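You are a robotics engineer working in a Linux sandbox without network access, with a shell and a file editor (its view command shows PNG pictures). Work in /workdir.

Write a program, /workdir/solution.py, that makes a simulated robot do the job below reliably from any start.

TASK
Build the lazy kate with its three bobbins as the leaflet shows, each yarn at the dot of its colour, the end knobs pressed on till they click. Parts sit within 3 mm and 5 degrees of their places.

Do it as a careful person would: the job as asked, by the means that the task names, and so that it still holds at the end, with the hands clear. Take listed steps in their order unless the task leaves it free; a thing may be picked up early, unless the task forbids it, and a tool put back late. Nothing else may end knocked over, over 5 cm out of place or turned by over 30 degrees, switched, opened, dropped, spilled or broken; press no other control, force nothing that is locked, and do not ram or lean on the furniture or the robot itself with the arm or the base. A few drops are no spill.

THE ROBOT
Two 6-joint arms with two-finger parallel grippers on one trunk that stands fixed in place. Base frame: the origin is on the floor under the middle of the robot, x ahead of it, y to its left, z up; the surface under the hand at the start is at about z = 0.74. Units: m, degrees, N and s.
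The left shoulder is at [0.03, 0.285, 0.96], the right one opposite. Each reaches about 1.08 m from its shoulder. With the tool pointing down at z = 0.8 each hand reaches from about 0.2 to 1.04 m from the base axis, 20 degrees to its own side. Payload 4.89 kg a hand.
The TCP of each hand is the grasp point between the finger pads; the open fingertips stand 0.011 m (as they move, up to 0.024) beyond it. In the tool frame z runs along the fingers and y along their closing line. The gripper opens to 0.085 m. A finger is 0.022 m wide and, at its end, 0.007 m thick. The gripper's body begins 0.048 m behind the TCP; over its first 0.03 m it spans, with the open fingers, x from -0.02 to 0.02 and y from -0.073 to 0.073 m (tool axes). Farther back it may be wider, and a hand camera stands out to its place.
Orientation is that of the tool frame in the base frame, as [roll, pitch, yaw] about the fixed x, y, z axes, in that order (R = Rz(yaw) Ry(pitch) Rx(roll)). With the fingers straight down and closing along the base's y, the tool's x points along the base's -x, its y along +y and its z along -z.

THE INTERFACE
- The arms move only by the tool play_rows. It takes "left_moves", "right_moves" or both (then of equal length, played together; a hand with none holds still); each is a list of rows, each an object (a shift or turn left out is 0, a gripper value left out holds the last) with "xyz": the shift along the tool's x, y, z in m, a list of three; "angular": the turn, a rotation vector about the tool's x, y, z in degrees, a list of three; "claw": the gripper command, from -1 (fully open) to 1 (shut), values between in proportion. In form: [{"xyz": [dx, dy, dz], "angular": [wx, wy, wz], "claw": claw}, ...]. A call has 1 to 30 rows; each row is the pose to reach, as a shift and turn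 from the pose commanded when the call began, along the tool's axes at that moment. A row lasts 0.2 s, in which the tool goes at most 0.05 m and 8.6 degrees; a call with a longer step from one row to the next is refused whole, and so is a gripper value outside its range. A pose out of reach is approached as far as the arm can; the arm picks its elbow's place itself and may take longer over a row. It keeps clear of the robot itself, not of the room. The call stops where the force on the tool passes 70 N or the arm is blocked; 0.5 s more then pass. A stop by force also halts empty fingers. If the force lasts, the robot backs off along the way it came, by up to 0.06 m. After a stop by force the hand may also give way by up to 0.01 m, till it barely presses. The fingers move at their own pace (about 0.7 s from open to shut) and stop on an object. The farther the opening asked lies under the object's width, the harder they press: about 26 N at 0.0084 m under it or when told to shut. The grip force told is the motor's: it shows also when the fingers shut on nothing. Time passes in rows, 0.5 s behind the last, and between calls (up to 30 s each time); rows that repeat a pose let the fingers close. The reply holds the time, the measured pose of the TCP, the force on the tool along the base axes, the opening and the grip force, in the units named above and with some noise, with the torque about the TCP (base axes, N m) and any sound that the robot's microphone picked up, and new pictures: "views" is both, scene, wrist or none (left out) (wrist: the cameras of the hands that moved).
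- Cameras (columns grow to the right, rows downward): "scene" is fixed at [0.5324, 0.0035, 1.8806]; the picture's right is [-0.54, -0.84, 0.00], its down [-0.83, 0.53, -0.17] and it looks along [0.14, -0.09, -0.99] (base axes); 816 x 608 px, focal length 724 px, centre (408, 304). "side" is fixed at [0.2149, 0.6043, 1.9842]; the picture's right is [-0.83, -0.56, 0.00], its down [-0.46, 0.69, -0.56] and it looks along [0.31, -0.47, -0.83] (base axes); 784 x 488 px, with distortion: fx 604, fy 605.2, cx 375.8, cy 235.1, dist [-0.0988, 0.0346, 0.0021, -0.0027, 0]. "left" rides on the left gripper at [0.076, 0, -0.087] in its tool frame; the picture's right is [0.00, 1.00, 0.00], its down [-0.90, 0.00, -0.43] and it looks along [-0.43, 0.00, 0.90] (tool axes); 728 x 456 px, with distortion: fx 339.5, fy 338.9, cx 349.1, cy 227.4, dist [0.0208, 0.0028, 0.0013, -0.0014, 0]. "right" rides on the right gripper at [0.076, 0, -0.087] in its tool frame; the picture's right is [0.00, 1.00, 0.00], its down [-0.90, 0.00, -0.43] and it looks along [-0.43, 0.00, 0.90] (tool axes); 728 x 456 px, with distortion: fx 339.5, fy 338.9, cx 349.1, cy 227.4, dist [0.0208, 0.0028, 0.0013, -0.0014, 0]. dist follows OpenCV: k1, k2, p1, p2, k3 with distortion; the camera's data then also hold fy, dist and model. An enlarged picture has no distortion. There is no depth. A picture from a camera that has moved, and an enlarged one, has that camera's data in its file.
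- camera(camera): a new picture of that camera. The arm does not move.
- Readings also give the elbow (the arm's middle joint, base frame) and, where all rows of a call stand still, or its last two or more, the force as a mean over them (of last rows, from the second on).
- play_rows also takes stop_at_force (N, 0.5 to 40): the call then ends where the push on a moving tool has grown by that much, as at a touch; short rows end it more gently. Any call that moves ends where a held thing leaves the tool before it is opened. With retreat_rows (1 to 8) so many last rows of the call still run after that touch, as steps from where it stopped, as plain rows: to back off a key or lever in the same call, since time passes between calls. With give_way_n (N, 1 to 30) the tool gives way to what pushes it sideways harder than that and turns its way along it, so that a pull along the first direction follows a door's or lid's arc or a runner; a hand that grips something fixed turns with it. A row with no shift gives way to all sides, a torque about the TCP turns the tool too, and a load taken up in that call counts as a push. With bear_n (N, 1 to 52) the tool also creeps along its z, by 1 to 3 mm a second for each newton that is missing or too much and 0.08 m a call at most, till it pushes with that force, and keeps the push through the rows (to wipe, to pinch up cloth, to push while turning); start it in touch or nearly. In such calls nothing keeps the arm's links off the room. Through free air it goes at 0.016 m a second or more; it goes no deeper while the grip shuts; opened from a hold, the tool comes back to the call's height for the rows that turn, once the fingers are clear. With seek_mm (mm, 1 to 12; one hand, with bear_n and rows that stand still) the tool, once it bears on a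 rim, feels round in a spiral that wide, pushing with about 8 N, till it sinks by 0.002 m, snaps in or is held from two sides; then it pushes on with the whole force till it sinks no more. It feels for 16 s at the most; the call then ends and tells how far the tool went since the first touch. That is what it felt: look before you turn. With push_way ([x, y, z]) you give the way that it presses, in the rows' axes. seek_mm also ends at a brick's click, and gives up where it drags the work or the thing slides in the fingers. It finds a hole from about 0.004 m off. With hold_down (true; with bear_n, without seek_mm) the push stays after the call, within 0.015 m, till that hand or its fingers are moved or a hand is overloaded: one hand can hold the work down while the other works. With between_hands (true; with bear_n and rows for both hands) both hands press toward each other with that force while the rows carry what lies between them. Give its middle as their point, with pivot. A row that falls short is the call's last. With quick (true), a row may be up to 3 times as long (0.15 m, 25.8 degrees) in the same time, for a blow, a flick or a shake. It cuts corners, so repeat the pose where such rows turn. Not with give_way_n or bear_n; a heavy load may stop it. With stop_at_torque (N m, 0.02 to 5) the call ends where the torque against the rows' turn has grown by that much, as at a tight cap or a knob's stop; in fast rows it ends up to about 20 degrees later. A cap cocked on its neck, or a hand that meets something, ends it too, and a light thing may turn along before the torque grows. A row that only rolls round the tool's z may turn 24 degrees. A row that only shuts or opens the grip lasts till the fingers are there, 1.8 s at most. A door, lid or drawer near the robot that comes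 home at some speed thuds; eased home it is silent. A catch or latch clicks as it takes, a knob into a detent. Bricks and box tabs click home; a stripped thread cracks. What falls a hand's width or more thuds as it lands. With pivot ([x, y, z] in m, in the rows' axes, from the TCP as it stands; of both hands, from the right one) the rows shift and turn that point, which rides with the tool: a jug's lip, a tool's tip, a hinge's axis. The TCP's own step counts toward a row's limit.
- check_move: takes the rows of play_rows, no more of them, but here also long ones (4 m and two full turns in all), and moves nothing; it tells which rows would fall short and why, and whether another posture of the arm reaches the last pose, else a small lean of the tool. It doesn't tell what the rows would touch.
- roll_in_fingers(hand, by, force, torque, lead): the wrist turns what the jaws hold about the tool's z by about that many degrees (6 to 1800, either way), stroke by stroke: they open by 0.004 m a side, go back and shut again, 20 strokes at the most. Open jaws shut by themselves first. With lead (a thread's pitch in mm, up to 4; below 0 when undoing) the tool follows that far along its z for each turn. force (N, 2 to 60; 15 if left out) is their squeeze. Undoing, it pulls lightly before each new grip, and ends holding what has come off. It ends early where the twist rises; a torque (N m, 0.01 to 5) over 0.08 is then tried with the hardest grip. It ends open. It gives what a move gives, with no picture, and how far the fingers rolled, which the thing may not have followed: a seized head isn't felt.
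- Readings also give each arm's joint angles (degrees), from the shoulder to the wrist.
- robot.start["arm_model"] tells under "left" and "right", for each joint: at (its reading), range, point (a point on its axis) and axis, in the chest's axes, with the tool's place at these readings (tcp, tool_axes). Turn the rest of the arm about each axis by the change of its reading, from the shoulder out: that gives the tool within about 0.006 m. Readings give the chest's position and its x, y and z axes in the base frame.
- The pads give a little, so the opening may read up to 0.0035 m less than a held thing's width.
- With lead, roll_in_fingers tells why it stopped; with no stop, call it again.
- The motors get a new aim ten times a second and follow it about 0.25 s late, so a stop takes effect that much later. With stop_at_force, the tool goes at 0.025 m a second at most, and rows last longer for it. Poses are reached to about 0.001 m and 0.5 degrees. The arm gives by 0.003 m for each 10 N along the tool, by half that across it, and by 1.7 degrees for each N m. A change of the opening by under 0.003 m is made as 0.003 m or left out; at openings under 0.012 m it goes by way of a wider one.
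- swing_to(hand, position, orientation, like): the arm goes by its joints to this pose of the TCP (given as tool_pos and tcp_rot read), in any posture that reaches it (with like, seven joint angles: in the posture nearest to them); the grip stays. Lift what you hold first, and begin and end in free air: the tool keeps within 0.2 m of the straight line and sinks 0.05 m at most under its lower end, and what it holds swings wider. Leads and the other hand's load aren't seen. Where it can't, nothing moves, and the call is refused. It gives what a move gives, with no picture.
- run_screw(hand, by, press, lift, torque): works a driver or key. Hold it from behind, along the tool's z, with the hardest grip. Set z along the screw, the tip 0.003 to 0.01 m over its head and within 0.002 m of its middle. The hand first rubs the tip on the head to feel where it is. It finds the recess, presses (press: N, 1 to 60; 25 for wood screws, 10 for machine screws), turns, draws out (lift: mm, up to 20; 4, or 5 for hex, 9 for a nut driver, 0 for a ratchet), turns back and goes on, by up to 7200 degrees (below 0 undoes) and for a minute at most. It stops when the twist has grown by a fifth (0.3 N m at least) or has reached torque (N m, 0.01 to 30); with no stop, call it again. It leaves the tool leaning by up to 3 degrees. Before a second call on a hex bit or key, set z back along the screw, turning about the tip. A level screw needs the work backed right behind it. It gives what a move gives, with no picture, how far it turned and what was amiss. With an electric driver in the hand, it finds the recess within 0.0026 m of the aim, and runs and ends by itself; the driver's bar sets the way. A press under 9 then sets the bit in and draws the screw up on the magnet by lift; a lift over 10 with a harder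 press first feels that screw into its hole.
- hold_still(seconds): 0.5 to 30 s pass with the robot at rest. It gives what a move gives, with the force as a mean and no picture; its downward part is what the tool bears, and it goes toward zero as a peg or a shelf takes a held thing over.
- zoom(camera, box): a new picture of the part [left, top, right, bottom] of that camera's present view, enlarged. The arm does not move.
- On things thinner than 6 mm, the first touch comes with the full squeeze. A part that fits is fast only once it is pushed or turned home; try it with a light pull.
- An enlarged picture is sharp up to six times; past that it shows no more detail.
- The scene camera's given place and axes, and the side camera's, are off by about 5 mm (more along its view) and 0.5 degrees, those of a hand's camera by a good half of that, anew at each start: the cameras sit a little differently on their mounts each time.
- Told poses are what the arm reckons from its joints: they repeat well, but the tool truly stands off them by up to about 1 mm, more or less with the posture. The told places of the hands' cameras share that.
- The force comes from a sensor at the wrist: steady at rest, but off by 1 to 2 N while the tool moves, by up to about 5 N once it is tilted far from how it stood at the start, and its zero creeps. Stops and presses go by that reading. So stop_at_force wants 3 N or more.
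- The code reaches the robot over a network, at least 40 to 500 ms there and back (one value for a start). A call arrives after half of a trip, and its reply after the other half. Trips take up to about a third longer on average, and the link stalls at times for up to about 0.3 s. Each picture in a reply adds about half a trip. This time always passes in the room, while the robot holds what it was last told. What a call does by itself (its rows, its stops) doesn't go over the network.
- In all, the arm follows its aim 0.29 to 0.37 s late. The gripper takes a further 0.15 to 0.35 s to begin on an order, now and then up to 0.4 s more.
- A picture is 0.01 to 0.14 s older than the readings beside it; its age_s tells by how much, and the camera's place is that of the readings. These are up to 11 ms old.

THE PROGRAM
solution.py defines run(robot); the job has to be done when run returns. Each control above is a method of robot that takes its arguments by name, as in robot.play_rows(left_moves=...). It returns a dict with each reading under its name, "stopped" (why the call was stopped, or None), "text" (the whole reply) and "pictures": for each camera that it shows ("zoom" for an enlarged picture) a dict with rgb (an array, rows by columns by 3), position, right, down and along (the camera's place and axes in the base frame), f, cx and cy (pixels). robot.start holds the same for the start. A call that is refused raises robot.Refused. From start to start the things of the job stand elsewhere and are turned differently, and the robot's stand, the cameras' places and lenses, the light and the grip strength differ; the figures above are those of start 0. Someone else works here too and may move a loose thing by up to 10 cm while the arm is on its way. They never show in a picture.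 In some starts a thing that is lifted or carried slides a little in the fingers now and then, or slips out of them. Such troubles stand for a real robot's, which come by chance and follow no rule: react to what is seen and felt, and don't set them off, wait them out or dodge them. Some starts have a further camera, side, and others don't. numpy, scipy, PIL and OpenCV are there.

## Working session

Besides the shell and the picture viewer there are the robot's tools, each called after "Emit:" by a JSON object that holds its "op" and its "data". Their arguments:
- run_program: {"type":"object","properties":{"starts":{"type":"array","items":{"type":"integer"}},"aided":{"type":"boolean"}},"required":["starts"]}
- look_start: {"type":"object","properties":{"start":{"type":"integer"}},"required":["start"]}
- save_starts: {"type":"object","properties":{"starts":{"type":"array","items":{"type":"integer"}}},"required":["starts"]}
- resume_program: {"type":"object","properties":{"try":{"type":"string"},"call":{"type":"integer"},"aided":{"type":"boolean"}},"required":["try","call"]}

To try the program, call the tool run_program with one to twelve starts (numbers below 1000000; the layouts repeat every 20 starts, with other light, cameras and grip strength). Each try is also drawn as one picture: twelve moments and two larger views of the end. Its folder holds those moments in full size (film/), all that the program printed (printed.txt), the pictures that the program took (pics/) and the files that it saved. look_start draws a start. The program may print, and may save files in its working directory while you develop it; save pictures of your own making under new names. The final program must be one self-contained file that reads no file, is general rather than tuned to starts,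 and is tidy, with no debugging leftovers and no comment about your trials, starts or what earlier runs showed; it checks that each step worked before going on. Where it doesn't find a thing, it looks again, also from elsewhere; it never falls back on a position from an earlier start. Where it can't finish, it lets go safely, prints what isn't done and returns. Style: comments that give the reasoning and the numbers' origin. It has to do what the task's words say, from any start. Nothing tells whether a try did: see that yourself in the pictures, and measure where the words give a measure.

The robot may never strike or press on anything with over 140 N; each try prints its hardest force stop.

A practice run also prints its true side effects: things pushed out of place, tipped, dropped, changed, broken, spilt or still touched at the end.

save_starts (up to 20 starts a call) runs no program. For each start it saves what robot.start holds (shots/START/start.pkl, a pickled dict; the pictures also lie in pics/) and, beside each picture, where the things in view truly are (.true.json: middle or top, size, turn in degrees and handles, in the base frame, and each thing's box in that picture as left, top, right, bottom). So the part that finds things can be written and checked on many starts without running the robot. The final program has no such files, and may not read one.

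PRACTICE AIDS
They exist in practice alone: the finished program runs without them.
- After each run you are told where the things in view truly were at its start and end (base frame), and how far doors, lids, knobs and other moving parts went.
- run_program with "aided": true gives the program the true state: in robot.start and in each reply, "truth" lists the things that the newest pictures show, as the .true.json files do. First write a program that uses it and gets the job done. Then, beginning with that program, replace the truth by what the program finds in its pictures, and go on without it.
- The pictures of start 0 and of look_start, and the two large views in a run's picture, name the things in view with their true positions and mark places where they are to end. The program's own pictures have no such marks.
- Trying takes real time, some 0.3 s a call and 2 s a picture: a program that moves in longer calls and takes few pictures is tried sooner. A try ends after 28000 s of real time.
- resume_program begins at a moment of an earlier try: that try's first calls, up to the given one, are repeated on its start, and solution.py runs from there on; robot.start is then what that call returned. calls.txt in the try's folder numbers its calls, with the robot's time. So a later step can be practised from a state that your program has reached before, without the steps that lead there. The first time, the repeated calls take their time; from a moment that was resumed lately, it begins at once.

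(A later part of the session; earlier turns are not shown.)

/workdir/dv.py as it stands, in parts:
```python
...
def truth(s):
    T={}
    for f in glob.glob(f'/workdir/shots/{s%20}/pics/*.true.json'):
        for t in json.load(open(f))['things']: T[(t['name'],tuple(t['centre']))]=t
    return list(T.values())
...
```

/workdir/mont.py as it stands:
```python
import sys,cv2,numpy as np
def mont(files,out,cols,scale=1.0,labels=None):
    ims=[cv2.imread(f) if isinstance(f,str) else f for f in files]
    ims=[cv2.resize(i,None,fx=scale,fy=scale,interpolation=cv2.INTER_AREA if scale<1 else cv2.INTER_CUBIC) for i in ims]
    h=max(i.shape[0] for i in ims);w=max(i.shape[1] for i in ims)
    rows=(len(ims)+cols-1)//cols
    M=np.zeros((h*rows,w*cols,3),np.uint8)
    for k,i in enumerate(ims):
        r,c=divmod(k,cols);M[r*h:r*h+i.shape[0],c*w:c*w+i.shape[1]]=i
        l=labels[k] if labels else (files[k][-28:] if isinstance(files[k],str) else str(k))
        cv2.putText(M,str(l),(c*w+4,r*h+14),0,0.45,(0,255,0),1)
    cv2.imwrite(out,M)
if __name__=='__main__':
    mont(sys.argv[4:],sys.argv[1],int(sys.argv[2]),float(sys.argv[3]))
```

View /workdir/v/a.png

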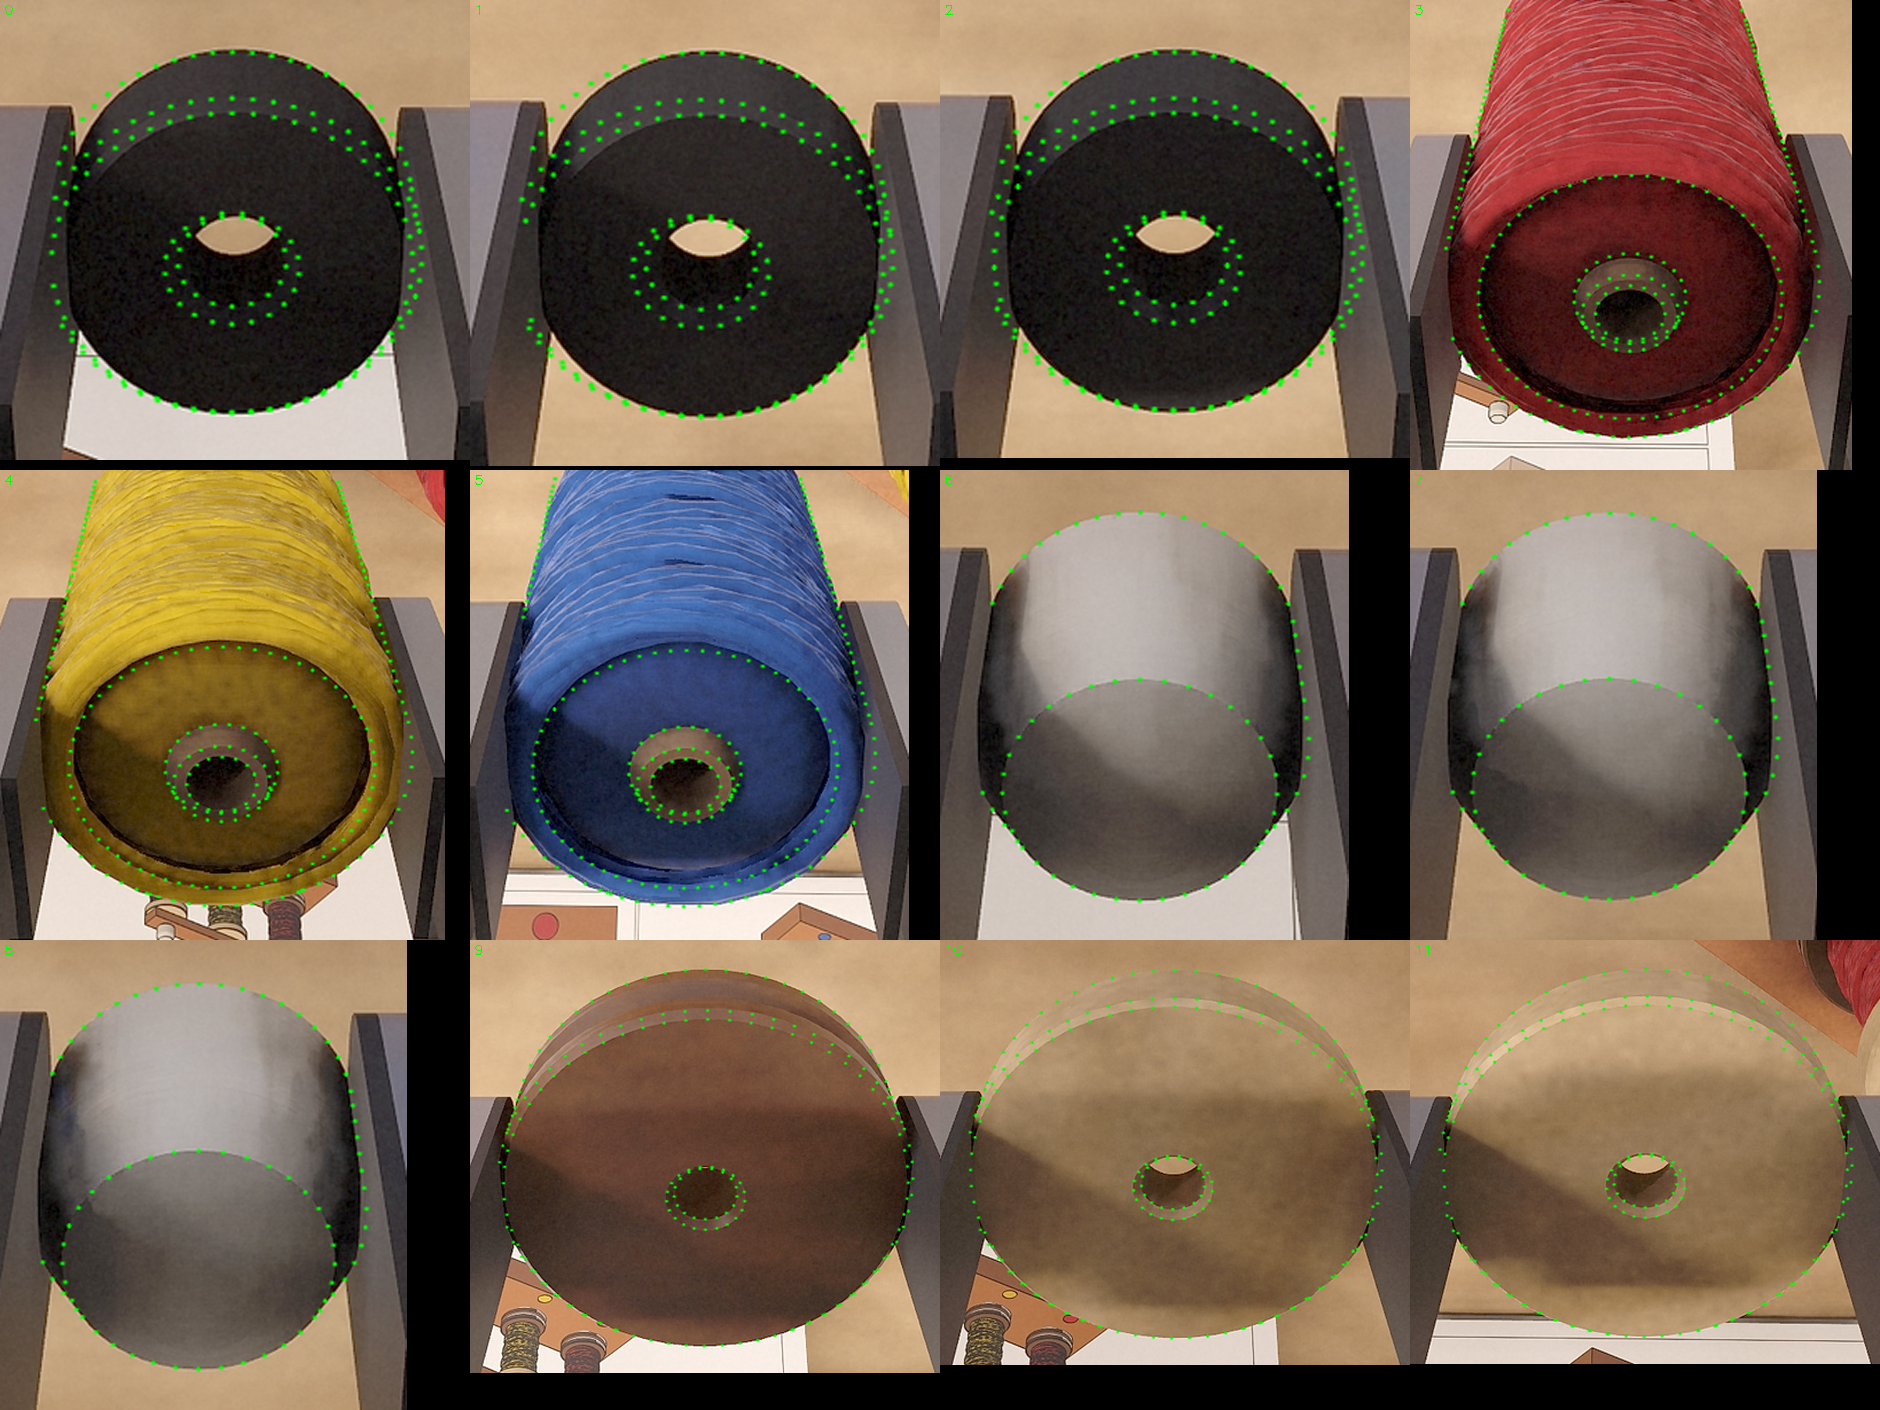

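```bash
cd /workdir && grep -n -B1 -A0 'held' runs/006_start0/printed.txt | grep ' w ' | cut -c1-140 | head -30; sed -n '/== knob/,$p' runs/006_start0/printed.txt | cut -c1-220 | head -60
```

```text
25-  l 68.2 [0.7104 0.0388 0.9015] e [-0.7  1.1 -0.8] F [ 0.2  0.2 -1.1] w 0.0081 25.7   
47-  l 105.5 [ 0.6534 -0.0371  0.9023] e [-3.8  3.6 -0.7] F [ 0.  -0.4 -0.7] w 0.0081 26.0   
69-  l 143.6 [ 0.5952 -0.1127  0.9018] e [-6.4  5.2 -1.1] F [-0.7 -0.8 -0.1] w 0.0081 25.9   
89-  l 176.9 [0.7455 0.0388 0.9584] e [-1.8 -0.1 -0.4] F [ 0.2  0.1 -0.6] w 0.0267 26.2   
113-  l 217.0 [ 0.6878 -0.0367  0.9578] e [-4.7  2.7  0.1] F [-0.5  0.4  0.3] w 0.0267 25.6   
135-  l 253.2 [ 0.6302 -0.1126  0.9578] e [-7.3  4.8 -0.3] F [-0.4  0.6 -0.1] w 0.0267 25.7   
157-  r 296.9 [0.7455 0.0398 0.9549] e [-0.4 -0.2  0.3] F [-0.4 -0.4 -0.3] w 0.0561 25.9   
175-  r 330.1 [ 0.688  -0.0365  0.9552] e [-0.4 -0.5  0.3] F [-1.1  0.2 -0.9] w 0.0561 25.4   
195-  r 363.8 [ 0.631  -0.1125  0.9547] e [-0.6  0.1 -0.1] F [-1.1  0.1 -0.4] w 0.0561 25.9   
212-  r 394.6 [0.7458 0.0401 1.0005] e [-0.2  0.1  0.2] F [-0.3  0.  -0.7] w 0.042 25.5   
234-  r 434.8 [ 0.6884 -0.0358  1.0001] e [ 0.3  0.2 -0.8] F [-1.   0.6 -0.9] w 0.0411 26.0   
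252-  r 466.3 [ 0.6316 -0.1125  1.0003] e [-0.4 -0.3 -0.7] F [-1.1  0.2 -0.6] w 0.0408 26.2   
273-  r 502.7 [0.7458 0.0396 0.9543] e [ 0.4  0.2 -0.7] F [-0.6  0.1 -0.6] w 0.0543 25.6   
294-  r 537.3 [ 0.6885 -0.0364  0.9554] e [0.5 0.3 0.2] F [-1.4  0.5 -0.6] w 0.054 25.2   
316-  r 572.0 [ 0.6312 -0.1121  0.9542] e [ 0.6 -0.1 -0.3] F [-0.9  0.3 -0.5] w 0.054 25.4   
341-  l 616.3 [ 0.6525 -0.0365  0.9598] e [-3.2  5.8 -1. ] F [ 0.1 -0.8  0.2] w 0.0261 26.0   
362-  l 651.1 [0.7457 0.0391 0.9646] e [-0.2  1.1 -0.4] F [ 0.  -0.3 -0.2] w 0.0228 26.5   
390-  l 692.3 [ 0.6879 -0.0371  0.9649] e [-0.9  0.2 -1.4] F [-0.3 -1.6 -0.3] w 0.0228 25.6   
420-  l 737.1 [ 0.6307 -0.1132  0.9635] e [-0.   0.1 -0.8] F [ 0.3 -1.1 -0.3] w 0.0228 26.1   
== knob
  l 634.5 [0.6477 0.3543 1.    ] e [-1.4  1.6 -0.5] F [-0.4 -0.8  0.3] w 0.0453 0.1   
  l 636.3 [0.7116 0.3543 0.9327] e [-2.   1.2 -0.9] F [ 0.3 -1.5  0. ] w 0.0453 0.1   
  l 638.6 [0.6434 0.3543 0.8752] e [-1.7  0.8 -0.4] F [ 0.4 -1.5 -0.4] w 0.0453 0.0   
('found', 0.61, 0.29) [0.649  0.3534 0.7858] lean deg [ 0.09 -0.24]
  l 640.5 [0.649  0.3534 0.8195] e [-2.   0.7  0.2] F [-0.5 -0.7  0.3] w 0.0399 0.0   
  l 642.5 [0.649  0.3534 0.7957] e [-2.2  0.9 -0.1] F [ 0.  -1.1  0.7] w 0.0399 0.0 {'stop_at_force': 10}  
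  l 643.9 [0.6507 0.3527 0.7957] e [-2.2  0.3 -0.2] F [-0.6 -0.6  0.2] w 0.0399 0.1   
  l 645.2 [0.6511 0.3531 0.7959] e [-1.9  0.7 -0.4] F [ 0.3 -0.4 -0.1] w 0.0399 0.1   
  l 647.1 [0.6511 0.3531 0.7959] e [-1.9  0.7 -0.4] F [ 0.1 -0.7  0.2] w 0.0228 25.9   
  l 651.1 [0.7457 0.0391 0.9646] e [-0.2  1.1 -0.4] F [ 0.  -0.3 -0.2] w 0.0228 26.5   
held 0.33 0.4 [ 0.2424 -0.3526  9.7197] [ 1.0434 -0.554   7.6982] [-0.2059 -0.2798]
tip 0.54 0.72 [0.4635 0.5324 0.004 ]
  l 653.5 [0.712  0.0398 0.9356] e [-0.5  0.9 -0.2] F [-0.1 -0.7  0.8] w 0.0228 25.8   
  l 654.9 [0.7124 0.0392 0.9357] e [-0.2  1.1 -0.4] F [-0.2 -0.6  0.4] w 0.0228 26.1   
  l 656.2 [0.7123 0.0388 0.9359] e [-0.7  0.8 -0.4] F [-0.1 -1.1  0.7] w 0.0228 25.9   
  l 657.6 [0.7126 0.039  0.936 ] e [-0.4  1.4 -0.5] F [ 0.2 -1.3 -0.1] w 0.0228 25.8   
  l 658.9 [0.7125 0.0386 0.936 ] e [-0.8  0.8 -0.8] F [ 0.  -0.8 -0.9] w 0.0228 25.7   
  l 661.1 [0.7125 0.0386 0.906 ] e [-0.4  0.7 13.1] F [ 0.8 -0.6  1.2] w 0.0228 26.1 {'stop_at_force': 5} stopped in row 7 (left hand): the force on the tool changed by as much as was asked; the c 
depth 5 13.472427974918988
  l 662.8 [0.7121 0.0393 0.8891] e [ 0.5 -0.3 28.9] F [ 0.5 -0.4  1.1] w 0.0225 25.5 {'stop_at_force': 12} stopped in row 4 (left hand): the force on the tool changed by as much as was asked; the c 
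depth 12 14.572427974918977
  l 665.0 [0.7126 0.039  0.888 ] e [ 0.3  0.3 26.1] F [ 0.  -1.1  1.9] w 0.0228 25.9 {'stop_at_force': 25} stopped in row 7 (left hand): the force on the tool changed by as much as was asked; the c 
depth 25 18.472427974918993
  l 667.3 [0.7129 0.0393 0.8841] e [ 0.4 -0.5 30.1] F [-0.8 -1.   4.7] w 0.0228 26.3 {'stop_at_force': 35} stopped in row 7 (left hand): the force on the tool changed by as much as was asked; the c 
depth 35 18.372427974919002
  l 669.1 [0.7133 0.0388 0.9142] e [-0.6  0.8 -1.3] F [-0.1 -0.8  1.4] w 0.0396 0.1   
  l 670.6 [0.7133 0.0388 0.9742] e [-1.   0.7 -1.2] F [-0.2 -0.9  0. ] w 0.0396 0.2   
== knob
  l 674.7 [0.717  0.3446 1.    ] e [-2. -1.  0.] F [-0.4 -1.2 -0.6] w 0.0396 0.1   
  l 677.3 [0.781  0.3446 0.9327] e [-2.6  0.6 -0.2] F [ 0.5 -1.2  0.4] w 0.0396 0.2   
  l 679.6 [0.7127 0.3446 0.8752] e [-3.   0.7  0.2] F [ 0.1 -1.4  0.1] w 0.0396 0.1   
('found', 0.61, 0.29) [0.7182 0.3437 0.7861] lean deg [-0.59 -0.74]
  l 681.7 [0.7182 0.3437 0.8198] e [-2.4  0.5  0.4] F [-0.4 -1.3  0.8] w 0.0396 0.0   
  l 683.6 [0.7182 0.3437 0.7957] e [-2.9  0.6  0.2] F [-0.3 -0.8  0. ] w 0.0396 0.1 {'stop_at_force': 10}  
  l 685.0 [0.7205 0.3432 0.7955] e [-3.   1.  -0.3] F [-0.5 -1.2 -0.4] w 0.0396 0.1   
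  l 686.3 [0.721  0.3427 0.7959] e [-2.5  1.1  0.1] F [-0.2 -0.8 -0.4] w 0.0396 0.1   
  l 688.1 [0.721  0.3427 0.7959] e [-2.7  1.   0.2] F [ 0.2 -1.2 -0.1] w 0.0228 25.2   
  l 692.3 [ 0.6879 -0.0371  0.9649] e [-0.9  0.2 -1.4] F [-0.3 -1.6 -0.3] w 0.0228 25.6   
held 0.33 0.36 [ 0.1226 -0.0393 10.0225] [-0.4537 -0.0925 10.0974] [ 1.4791 -0.9011]
tip 0.51 0.7 [0.1321 0.343  0.0058]
  l 694.9 [ 0.6521 -0.0367  0.938 ] e [-0.8 -0.2 -0.9] F [-0.3 -0.7 -0.3] w 0.0228 25.0   
  l 696.2 [ 0.6528 -0.0366  0.9387] e [-1.4  0.2 -0.9] F [-0.1 -1.2  0.3] w 0.0228 26.1   
  l 697.5 [ 0.6534 -0.0369  0.9388] e [-0.4  0.9 -1. ] F [ 0.2 -1.1 -0.1] w 0.0228 25.6   
  l 698.9 [ 0.6527 -0.0374  0.9389] e [-0.6  0.  -1.2] F [ 0.5 -0.7 -0.5] w 0.0228 25.9   
  l 700.3 [ 0.6527 -0.0369  0.9391] e [-0.6 -0.6 -1.4] F [-0.1 -1.6  0. ] w 0.0228 25.8   
  l 702.0 [ 0.6527 -0.0369  0.9091] e [-0.5 -0.5 21. ] F [ 0.4 -1.3  0.6] w 0.0228 25.9 {'stop_at_force': 5} stopped in row 4 (left hand): the force on the tool changed by as much as was asked; the c 
depth 5 4.863783496288909
  l 703.9 [ 0.6522 -0.0374  0.9001] e [ 0.2 -0.1 23.4] F [-0.4 -0.9  0.2] w 0.0219 25.5 {'stop_at_force': 12} stopped in row 5 (left hand): the force on the tool changed by as much as was asked; the c 
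depth 12 11.46378349628896
  l 706.5 [ 0.6524 -0.0375  0.8935] e [ 0.8  0.3 20.7] F [-0.6 -0.9  0.8] w 0.0219 25.5 {'stop_at_force': 25} stopped in row 8 (left hand): the force on the tool changed by as much as was asked; the c 
depth 25 20.763783496288934
  l 708.8 [ 0.6532 -0.0372  0.8842] e [-0.3 -0.1 30. ] F [-0.3 -1.6  3.8] w 0.0219 25.9 {'stop_at_force': 35} stopped in row 7 (left hand): the force on the tool changed by as much as was asked; the c 
depth 35 20.763783496288934
  l 710.5 [ 0.6529 -0.0373  0.9142] e [-0.9  0.9 -1. ] F [-0.2 -1.2  1.3] w 0.0405 0.0   
  l 712.0 [ 0.6529 -0.0373  0.9742] e [-0.1  0.4 -0.3] F [ 0.3 -1.1 -0.3] w 0.0405 0.0   
== knob
  l 716.6 [0.7863 0.3349 1.    ] e [ 0.7 -0.3 -2.4] F [-0.3 -0.6 -0.5] w 0.0405 0.1   
  l 719.1 [0.8503 0.3349 0.9327] e [-0.1  0.3 -3.2] F [ 0.1 -1.6  0.4] w 0.0405 0.0   
  l 721.4 [0.782  0.3349 0.8752] e [-1.3  0.4 -2.2] F [ 0.7 -1.6  0.4] w 0.0405 0.0   
```

```bash
cd /workdir && ls runs/004_start1/pics | tr '\n' ' '; python mont.py v/a.png 4 0.6 $(for s in 1 2 3 4 6 7 8 9 11 13 17 19; do ls runs/004_start$s/pics/*_scene.png | tail -1; done)
```

```text
000_left.json 000_left.png 000_right.json 000_right.png 000_scene.json 000_scene.png 000_side.json 000_side.png 004_scene.json 004_scene.png 005_zoom.json 005_zoom.png 006_zoom.json 006_zoom.png 007_zoom.json 007_zoom.png 009_left.json 009_left.png 011_left.json 011_left.png 012_left.json 012_left.png 014_left.json 014_left.png 015_left.json 015_left.png 017_left.json 017_left.png 018_zoom.json 018_zoom.png 019_left.json 019_left.png 023_right.json 023_right.png 025_right.json 025_right.png 026_right.json 026_right.png 028_right.json 028_right.png 029_right.json 029_right.png 031_right.json 031_right.png 032_zoom.json 032_zoom.png 033_right.json 033_right.png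 
```

View /workdir/v/a.png

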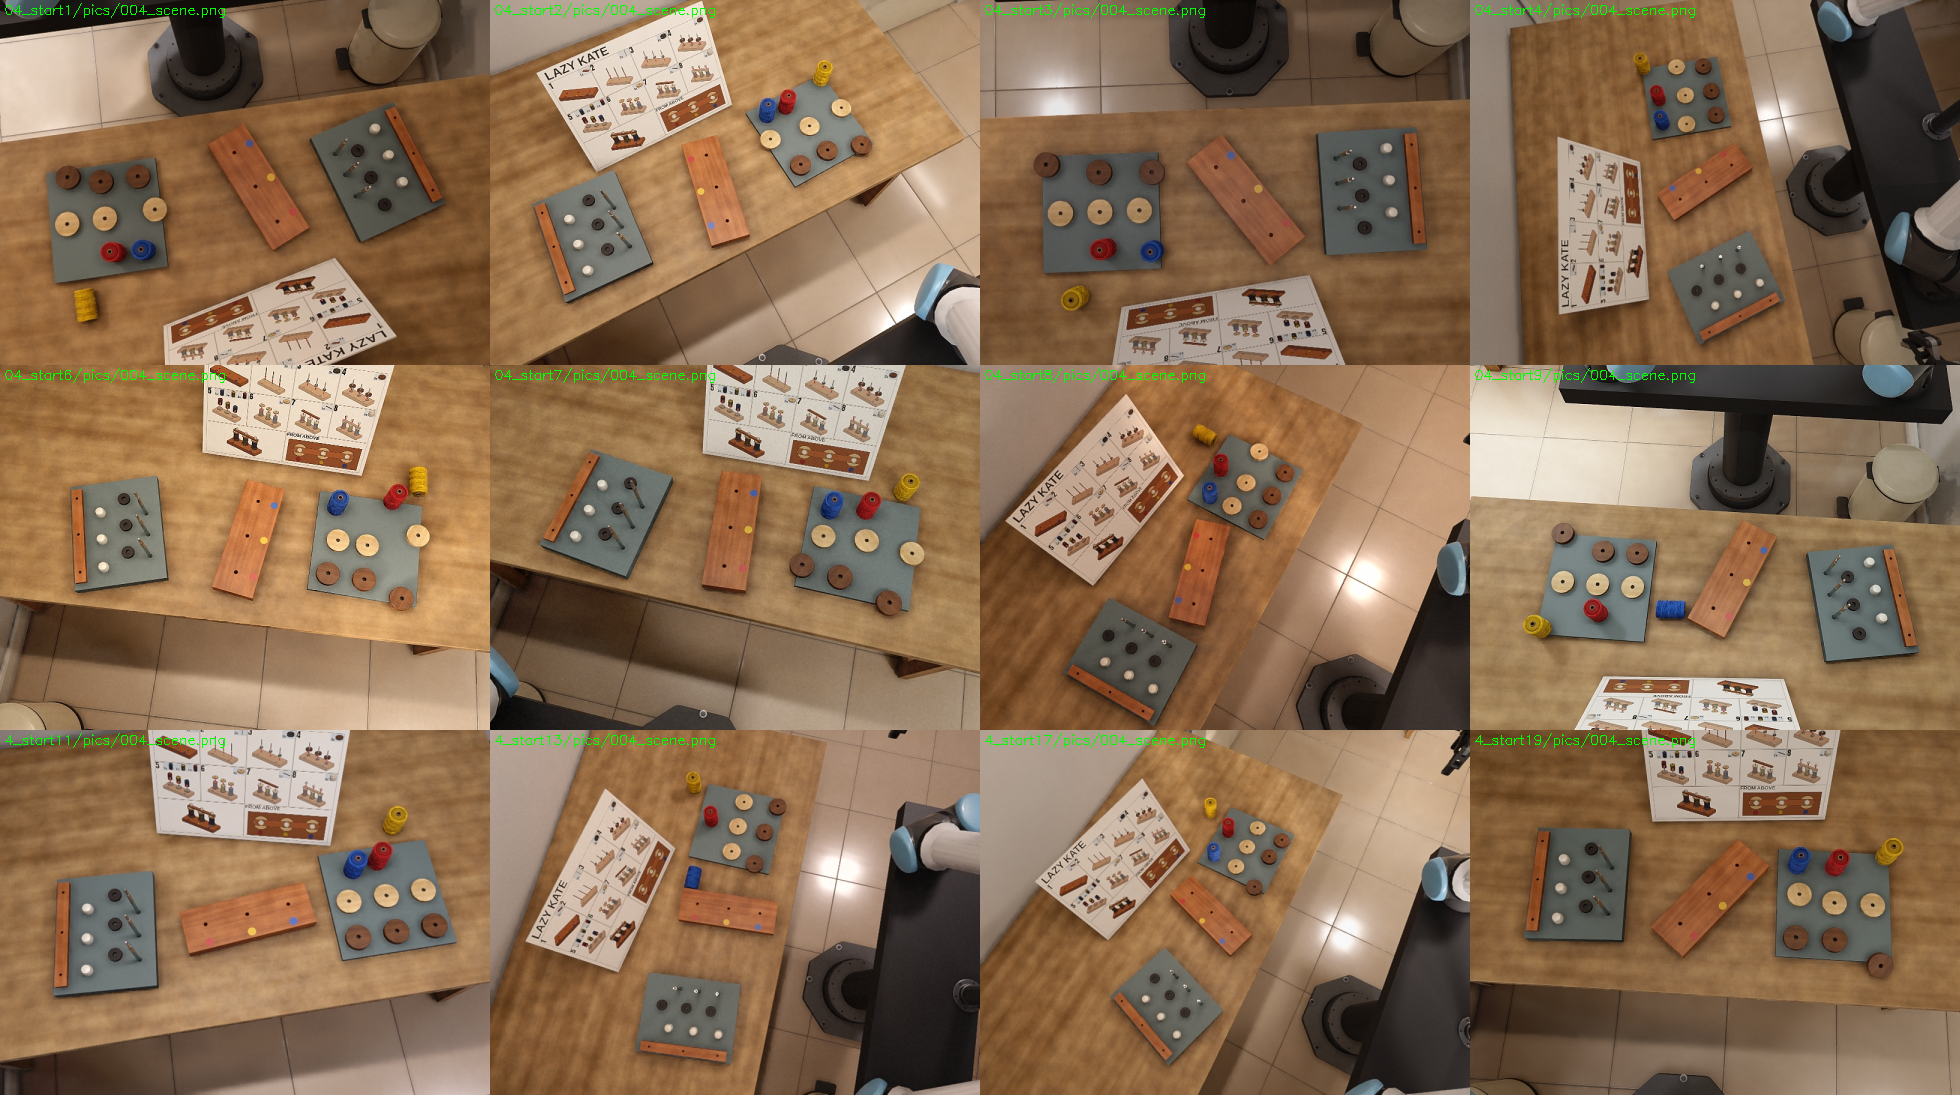

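```bash
cd /workdir && python - <<'E'
from dv import *
for s in (0,1,6,8,9,13,18,19):
    for t in truth(s):
        if ('core' in t['name'] and (t['size'][2]<0.06 or s==0)) or (s==19 and 'whorl' in t['name']): print(s,t)
E
ls runs/006_start0; tail -c 2500 runs/006_start0/*.txt | tail -40 | cut -c1-400
```

```text
0 {'name': 'wound core', 'centre': [0.796, -0.367, 0.787], 'size': [0.042, 0.042, 0.07], 'yaw': -87.0, 'tilt': 0, 'foot_top_z': [0.752, 0.822], 'box': [-37, 300, 1, 344]}
0 {'name': 'wound core', 'centre': [0.864, -0.439, 0.775], 'size': [0.042, 0.042, 0.07], 'yaw': 108.0, 'tilt': 0, 'foot_top_z': [0.74, 0.81], 'box': [-37, 336, -21, 359]}
0 {'name': 'wound core', 'centre': [0.769, -0.256, 0.787], 'size': [0.042, 0.042, 0.07], 'yaw': -138.0, 'tilt': 0, 'foot_top_z': [0.752, 0.822], 'box': [-4, 283, 71, 339]}
19 {'name': 'grooved whorl', 'centre': [0.573, -0.278, 0.759], 'size': [0.056, 0.056, 0.014], 'yaw': -90.0, 'tilt': 0, 'foot_top_z': [0.752, 0.766]}
19 {'name': 'grooved whorl', 'centre': [0.573, -0.365, 0.759], 'size': [0.056, 0.056, 0.014], 'yaw': -90.0, 'tilt': 0, 'foot_top_z': [0.752, 0.766]}
19 {'name': 'grooved whorl', 'centre': [0.523, -0.466, 0.757], 'size': [0.056, 0.056, 0.014], 'yaw': 144.0, 'tilt': 21, 'foot_top_z': [0.736, 0.777]}
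calls.txt
film
film.png
pics
printed.txt
solution.py
433 749.0 s play_rows
434 751.2 s play_rows
435 753.5 s play_rows
436 755.2 s play_rows
437 756.7 s play_rows
438 757.2 s zoom
439 760.1 s play_rows
440 760.5 s zoom
441 761.1 s zoom
442 761.6 s zoom
443 766.5 s play_rows

==> runs/006_start0/printed.txt <==
405 0.1   
  l 725.4 [0.7871 0.3339 0.7957] e [-1.9  0.6 -2.7] F [ 0.1 -1.2  0.3] w 0.0405 0.1 {'stop_at_force': 10}  
  l 726.8 [0.7886 0.3333 0.7978] e [-2.2  0.8 -2.3] F [-0.4 -1.5  0.2] w 0.0405 0.1   
  l 728.1 [0.7892 0.3331 0.798 ] e [-2.1  0.3 -2.4] F [ 0.1 -0.6  0.2] w 0.0405 0.0   
  l 729.5 [0.7892 0.3335 0.798 ] e [-1.6  0.8 -2.6] F [ 0.3 -1.3  0.1] w 0.0405 0.1   
  l 730.8 [0.7888 0.3332 0.7983] e [-1.7  0.  -2.6] F [-0.1 -1.1 -0.4] w 0.0405 0.1   
  l 732.6 [0.7888 0.3332 0.7983] e [-1.6  0.1 -2.7] F [-0.3 -1.1 -0.4] w 0.0228 25.1   
  l 737.1 [ 0.6307 -0.1132  0.9635] e [-0.   0.1 -0.8] F [ 0.3 -1.1 -0.3] w 0.0228 26.1   
held 0.38 0.46 [0.1359 0.5252 8.6144] [-0.0067 -0.3189  8.1863] [-0.0265 -0.2299]
tip 0.55 0.76 [ 0.5684 -0.2074  0.0066]
  l 739.5 [ 0.5962 -0.1125  0.9361] e [-1.5  0.5 -0.7] F [ 0.2 -0.9  0. ] w 0.0228 25.4   
  l 741.0 [ 0.5973 -0.1129  0.9366] e [-0.8  1.4 -0.1] F [ 0.3 -1.6 -0.2] w 0.0228 25.5   
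  l 742.3 [ 0.5971 -0.1137  0.9362] e [-0.5  0.8  0.4] F [-0.1 -0.6  0.1] w 0.0228 25.5   
  l 743.7 [ 0.5967 -0.1133  0.9358] e [-0.9  0.8 -0.5] F [ 0.3 -1.6 -0.1] w 0.0228 26.1   
  l 745.0 [ 0.597  -0.1133  0.9364] e [-0.6  0.4 -0.2] F [ 0.1 -1.3 -0.1] w 0.0228 25.9   
  l 747.4 [ 0.597  -0.1133  0.9064] e [-0.5  0.3 12.8] F [-0.3 -0.4  1.4] w 0.0228 26.1 {'stop_at_force': 5} stopped in row 7 (left hand): the force on the tool changed by as much as was asked; the c 
depth 5 13.863371397429546
  l 749.0 [ 0.5965 -0.113   0.8892] e [ 0.3 -0.4 28.1] F [ 0.4 -1.4 -0.5] w 0.0219 25.9 {'stop_at_force': 12} stopped in row 4 (left hand): the force on the tool changed by as much as was asked; the c 
depth 12 15.763371397429559
  l 751.2 [ 0.5968 -0.1134  0.8873] e [ 0.6  0.4 26.8] F [ 0.5 -0.4  0.4] w 0.0219 25.6 {'stop_at_force': 25} stopped in row 6 (left hand): the force on the tool changed by as much as was asked; the c ['heard: snap']
depth 25 18.96337139742954
  l 753.5 [ 0.5974 -0.113   0.8841] e [ 0.3 -0.3 29.9] F [-0.1 -0.5  3.5] w 0.0219 25.9 {'stop_at_force': 35} stopped in row 7 (left hand): the force on the tool changed by as much as was asked; the c 
depth 35 19.063371397429528
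  l 755.2 [ 0.5977 -0.1133  0.914 ] e [-1.   0.4 -1.1] F [ 0.  -1.1  1.3] w 0.0405 0.0   
  l 756.7 [ 0.5977 -0.1133  0.974 ] e [-0.8  0.3 -0.5] F [-0.2 -0.8  0.1] w 0.0405 0.0   
  l 760.1 [0.5574 0.0352 0.9496] e [-0.1  1.1 -0.1] F [ 0.9 -0.9 -1.7] w 0.0405 0.0   
  l 766.5 [0.33 0.55 1.12] e [1.1 0.2 1.5] F [-0.6 -1.2  0.2] w 0.0405 0.0   
```

```bash
cd /workdir && python - <<'E'
from dv import *
for s in (1,6,8,9,13,18):
    for t in truth(s):
        if ('core' in t['name'] and t['tilt']>5): print(s,t)
E
python mont.py v/a.png 3 0.8 runs/004_start1/pics/033_right.png runs/004_start6/pics/033_right.png runs/004_start8/pics/033_right.png runs/004_start9/pics/033_right.png runs/004_start13/pics/033_right.png runs/004_start19/pics/033_right.png  runs/004_start13/pics/019_left.png runs/004_start9/pics/019_left.png runs/004_start1/pics/019_left.png
```

```text
1 {'name': 'wound core', 'centre': [0.847, -0.326, 0.761], 'size': [0.042, 0.042, 0.07], 'yaw': 94.0, 'tilt': 90, 'foot_top_z': [0.731, 0.791]}
6 {'name': 'wound core', 'centre': [0.94, -0.417, 0.76], 'size': [0.042, 0.042, 0.07], 'yaw': 91.0, 'tilt': 90, 'foot_top_z': [0.735, 0.786]}
8 {'name': 'wound core', 'centre': [0.95, -0.447, 0.761], 'size': [0.042, 0.042, 0.07], 'yaw': -94.0, 'tilt': 90, 'foot_top_z': [0.736, 0.787]}
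9 {'name': 'wound core', 'centre': [0.765, -0.178, 0.761], 'size': [0.042, 0.042, 0.07], 'yaw': 3.0, 'tilt': 90, 'foot_top_z': [0.737, 0.785], 'box': [-14, 283, 61, 318]}
13 {'name': 'wound core', 'centre': [0.756, -0.164, 0.761], 'size': [0.042, 0.042, 0.07], 'yaw': -178.0, 'tilt': 90, 'foot_top_z': [0.733, 0.789], 'box': [103, 274, 166, 308]}
18 {'name': 'wound core', 'centre': [0.854, -0.377, 0.76], 'size': [0.042, 0.042, 0.07], 'yaw': -86.0, 'tilt': 90, 'foot_top_z': [0.735, 0.786]}[ WARN:0@0.014] global loadsave.cpp:275 findDecoder imread_('runs/004_start6/pics/033_right.png'): can't open/read file: check file path/integrity
[ WARN:0@0.040] global loadsave.cpp:275 findDecoder imread_('runs/004_start19/pics/033_right.png'): can't open/read file: check file path/integrity
Traceback (most recent call last):
  File "/workdir/mont.py", line 14, in <module>
    mont(sys.argv[4:],sys.argv[1],int(sys.argv[2]),float(sys.argv[3]))
    ~~~~^^^^^^^^^^^^^^^^^^^^^^^^^^^^^^^^^^^^^^^^^^^^^^^^^^^^^^^^^^^^^^
  File "/workdir/mont.py", line 4, in mont
    ims=[cv2.resize(i,None,fx=scale,fy=scale,interpolation=cv2.INTER_AREA if scale<1 else cv2.INTER_CUBIC) for i in ims]
         ~~~~~~~~~~^^^^^^^^^^^^^^^^^^^^^^^^^^^^^^^^^^^^^^^^^^^^^^^^^^^^^^^^^^^^^^^^^^^^^^^^^^^^^^^^^^^^^^^
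cv2.error: OpenCV(4.12.0) /io/opencv/modules/imgproc/src/resize.cpp:4208: error: (-215:Assertion failed) !ssize.empty() in function 'resize'
```

View /workdir/v/a.png

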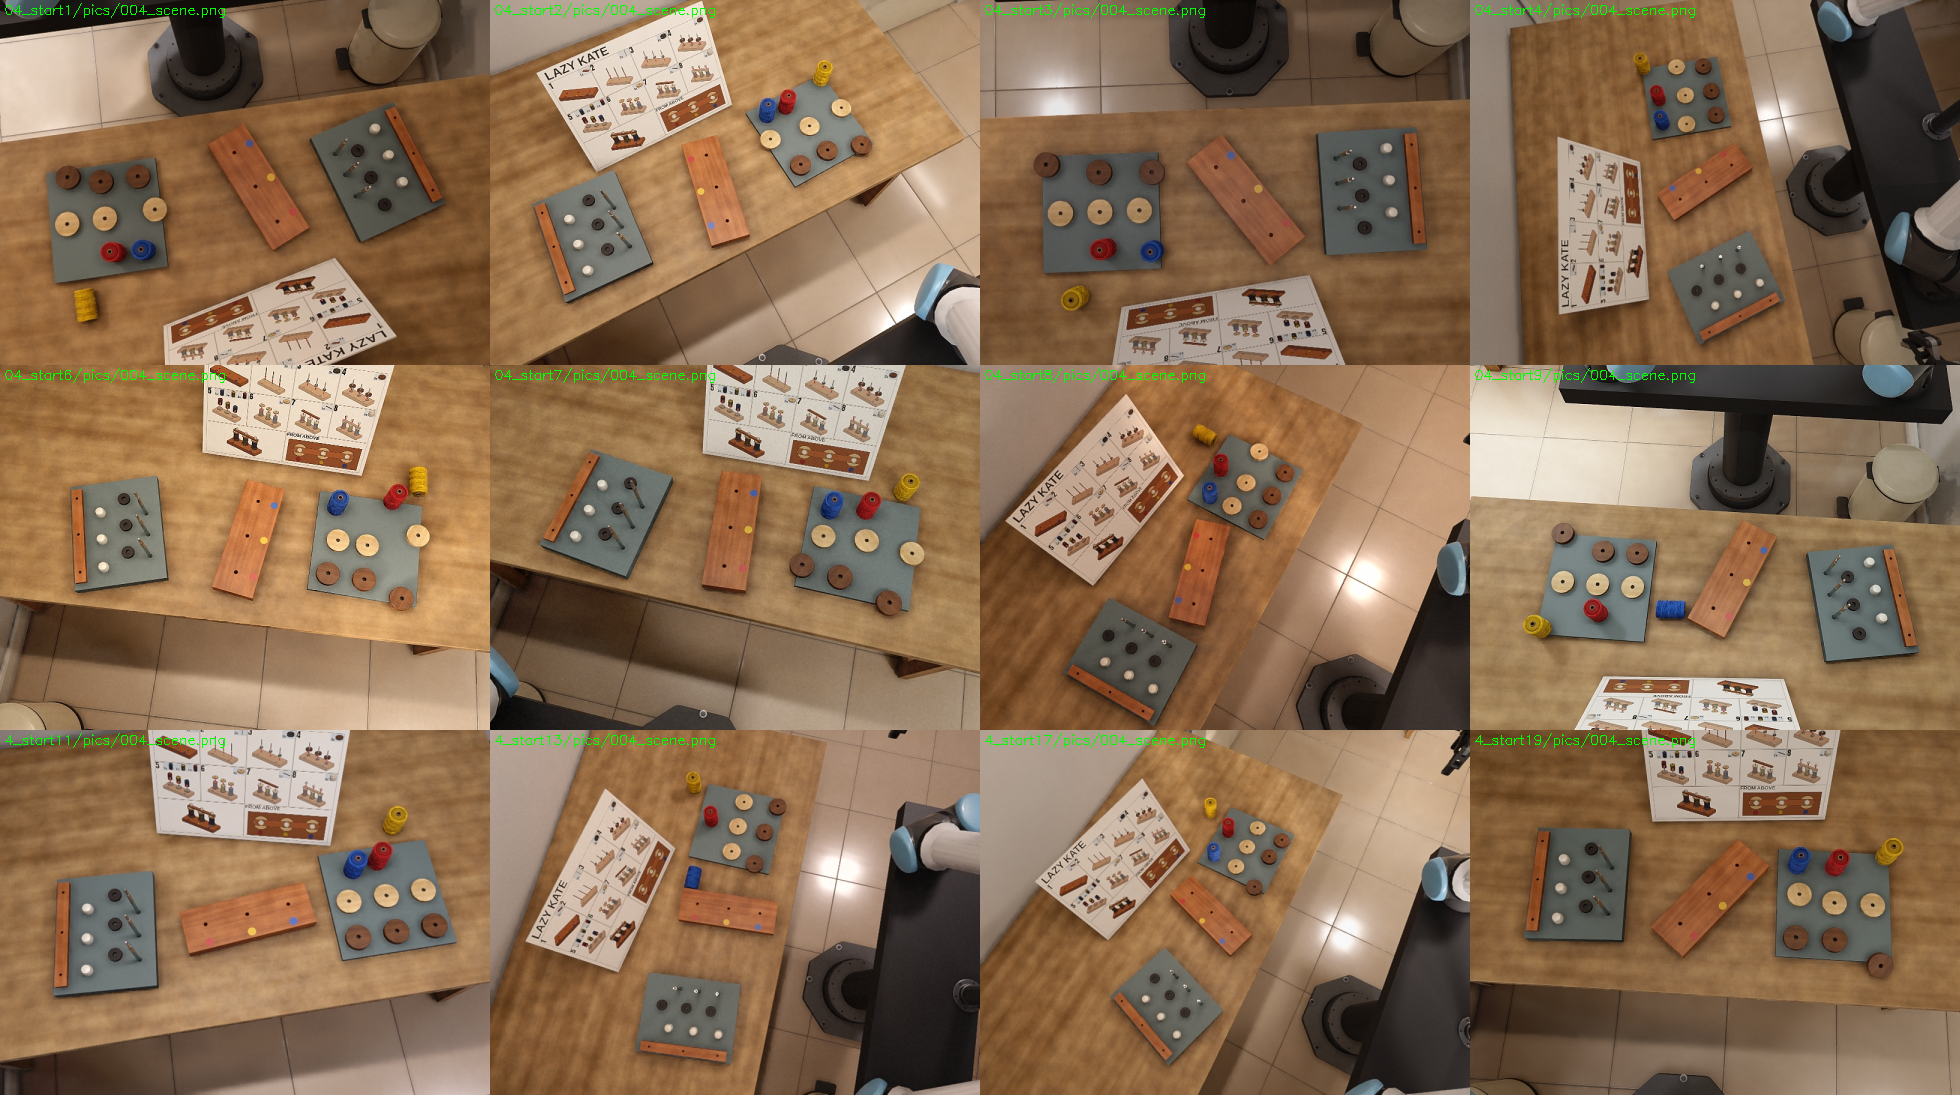

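```bash
cd /workdir && python mont.py v/a.png 3 0.85 $(for s in 1 6 8 9 13 19; do ls runs/004_start$s/pics/*_right.png | tail -1; done; for s in 13 9 1; do ls runs/004_start$s/pics/*_left.png | tail -1; done)
```

```text
(no output)
```

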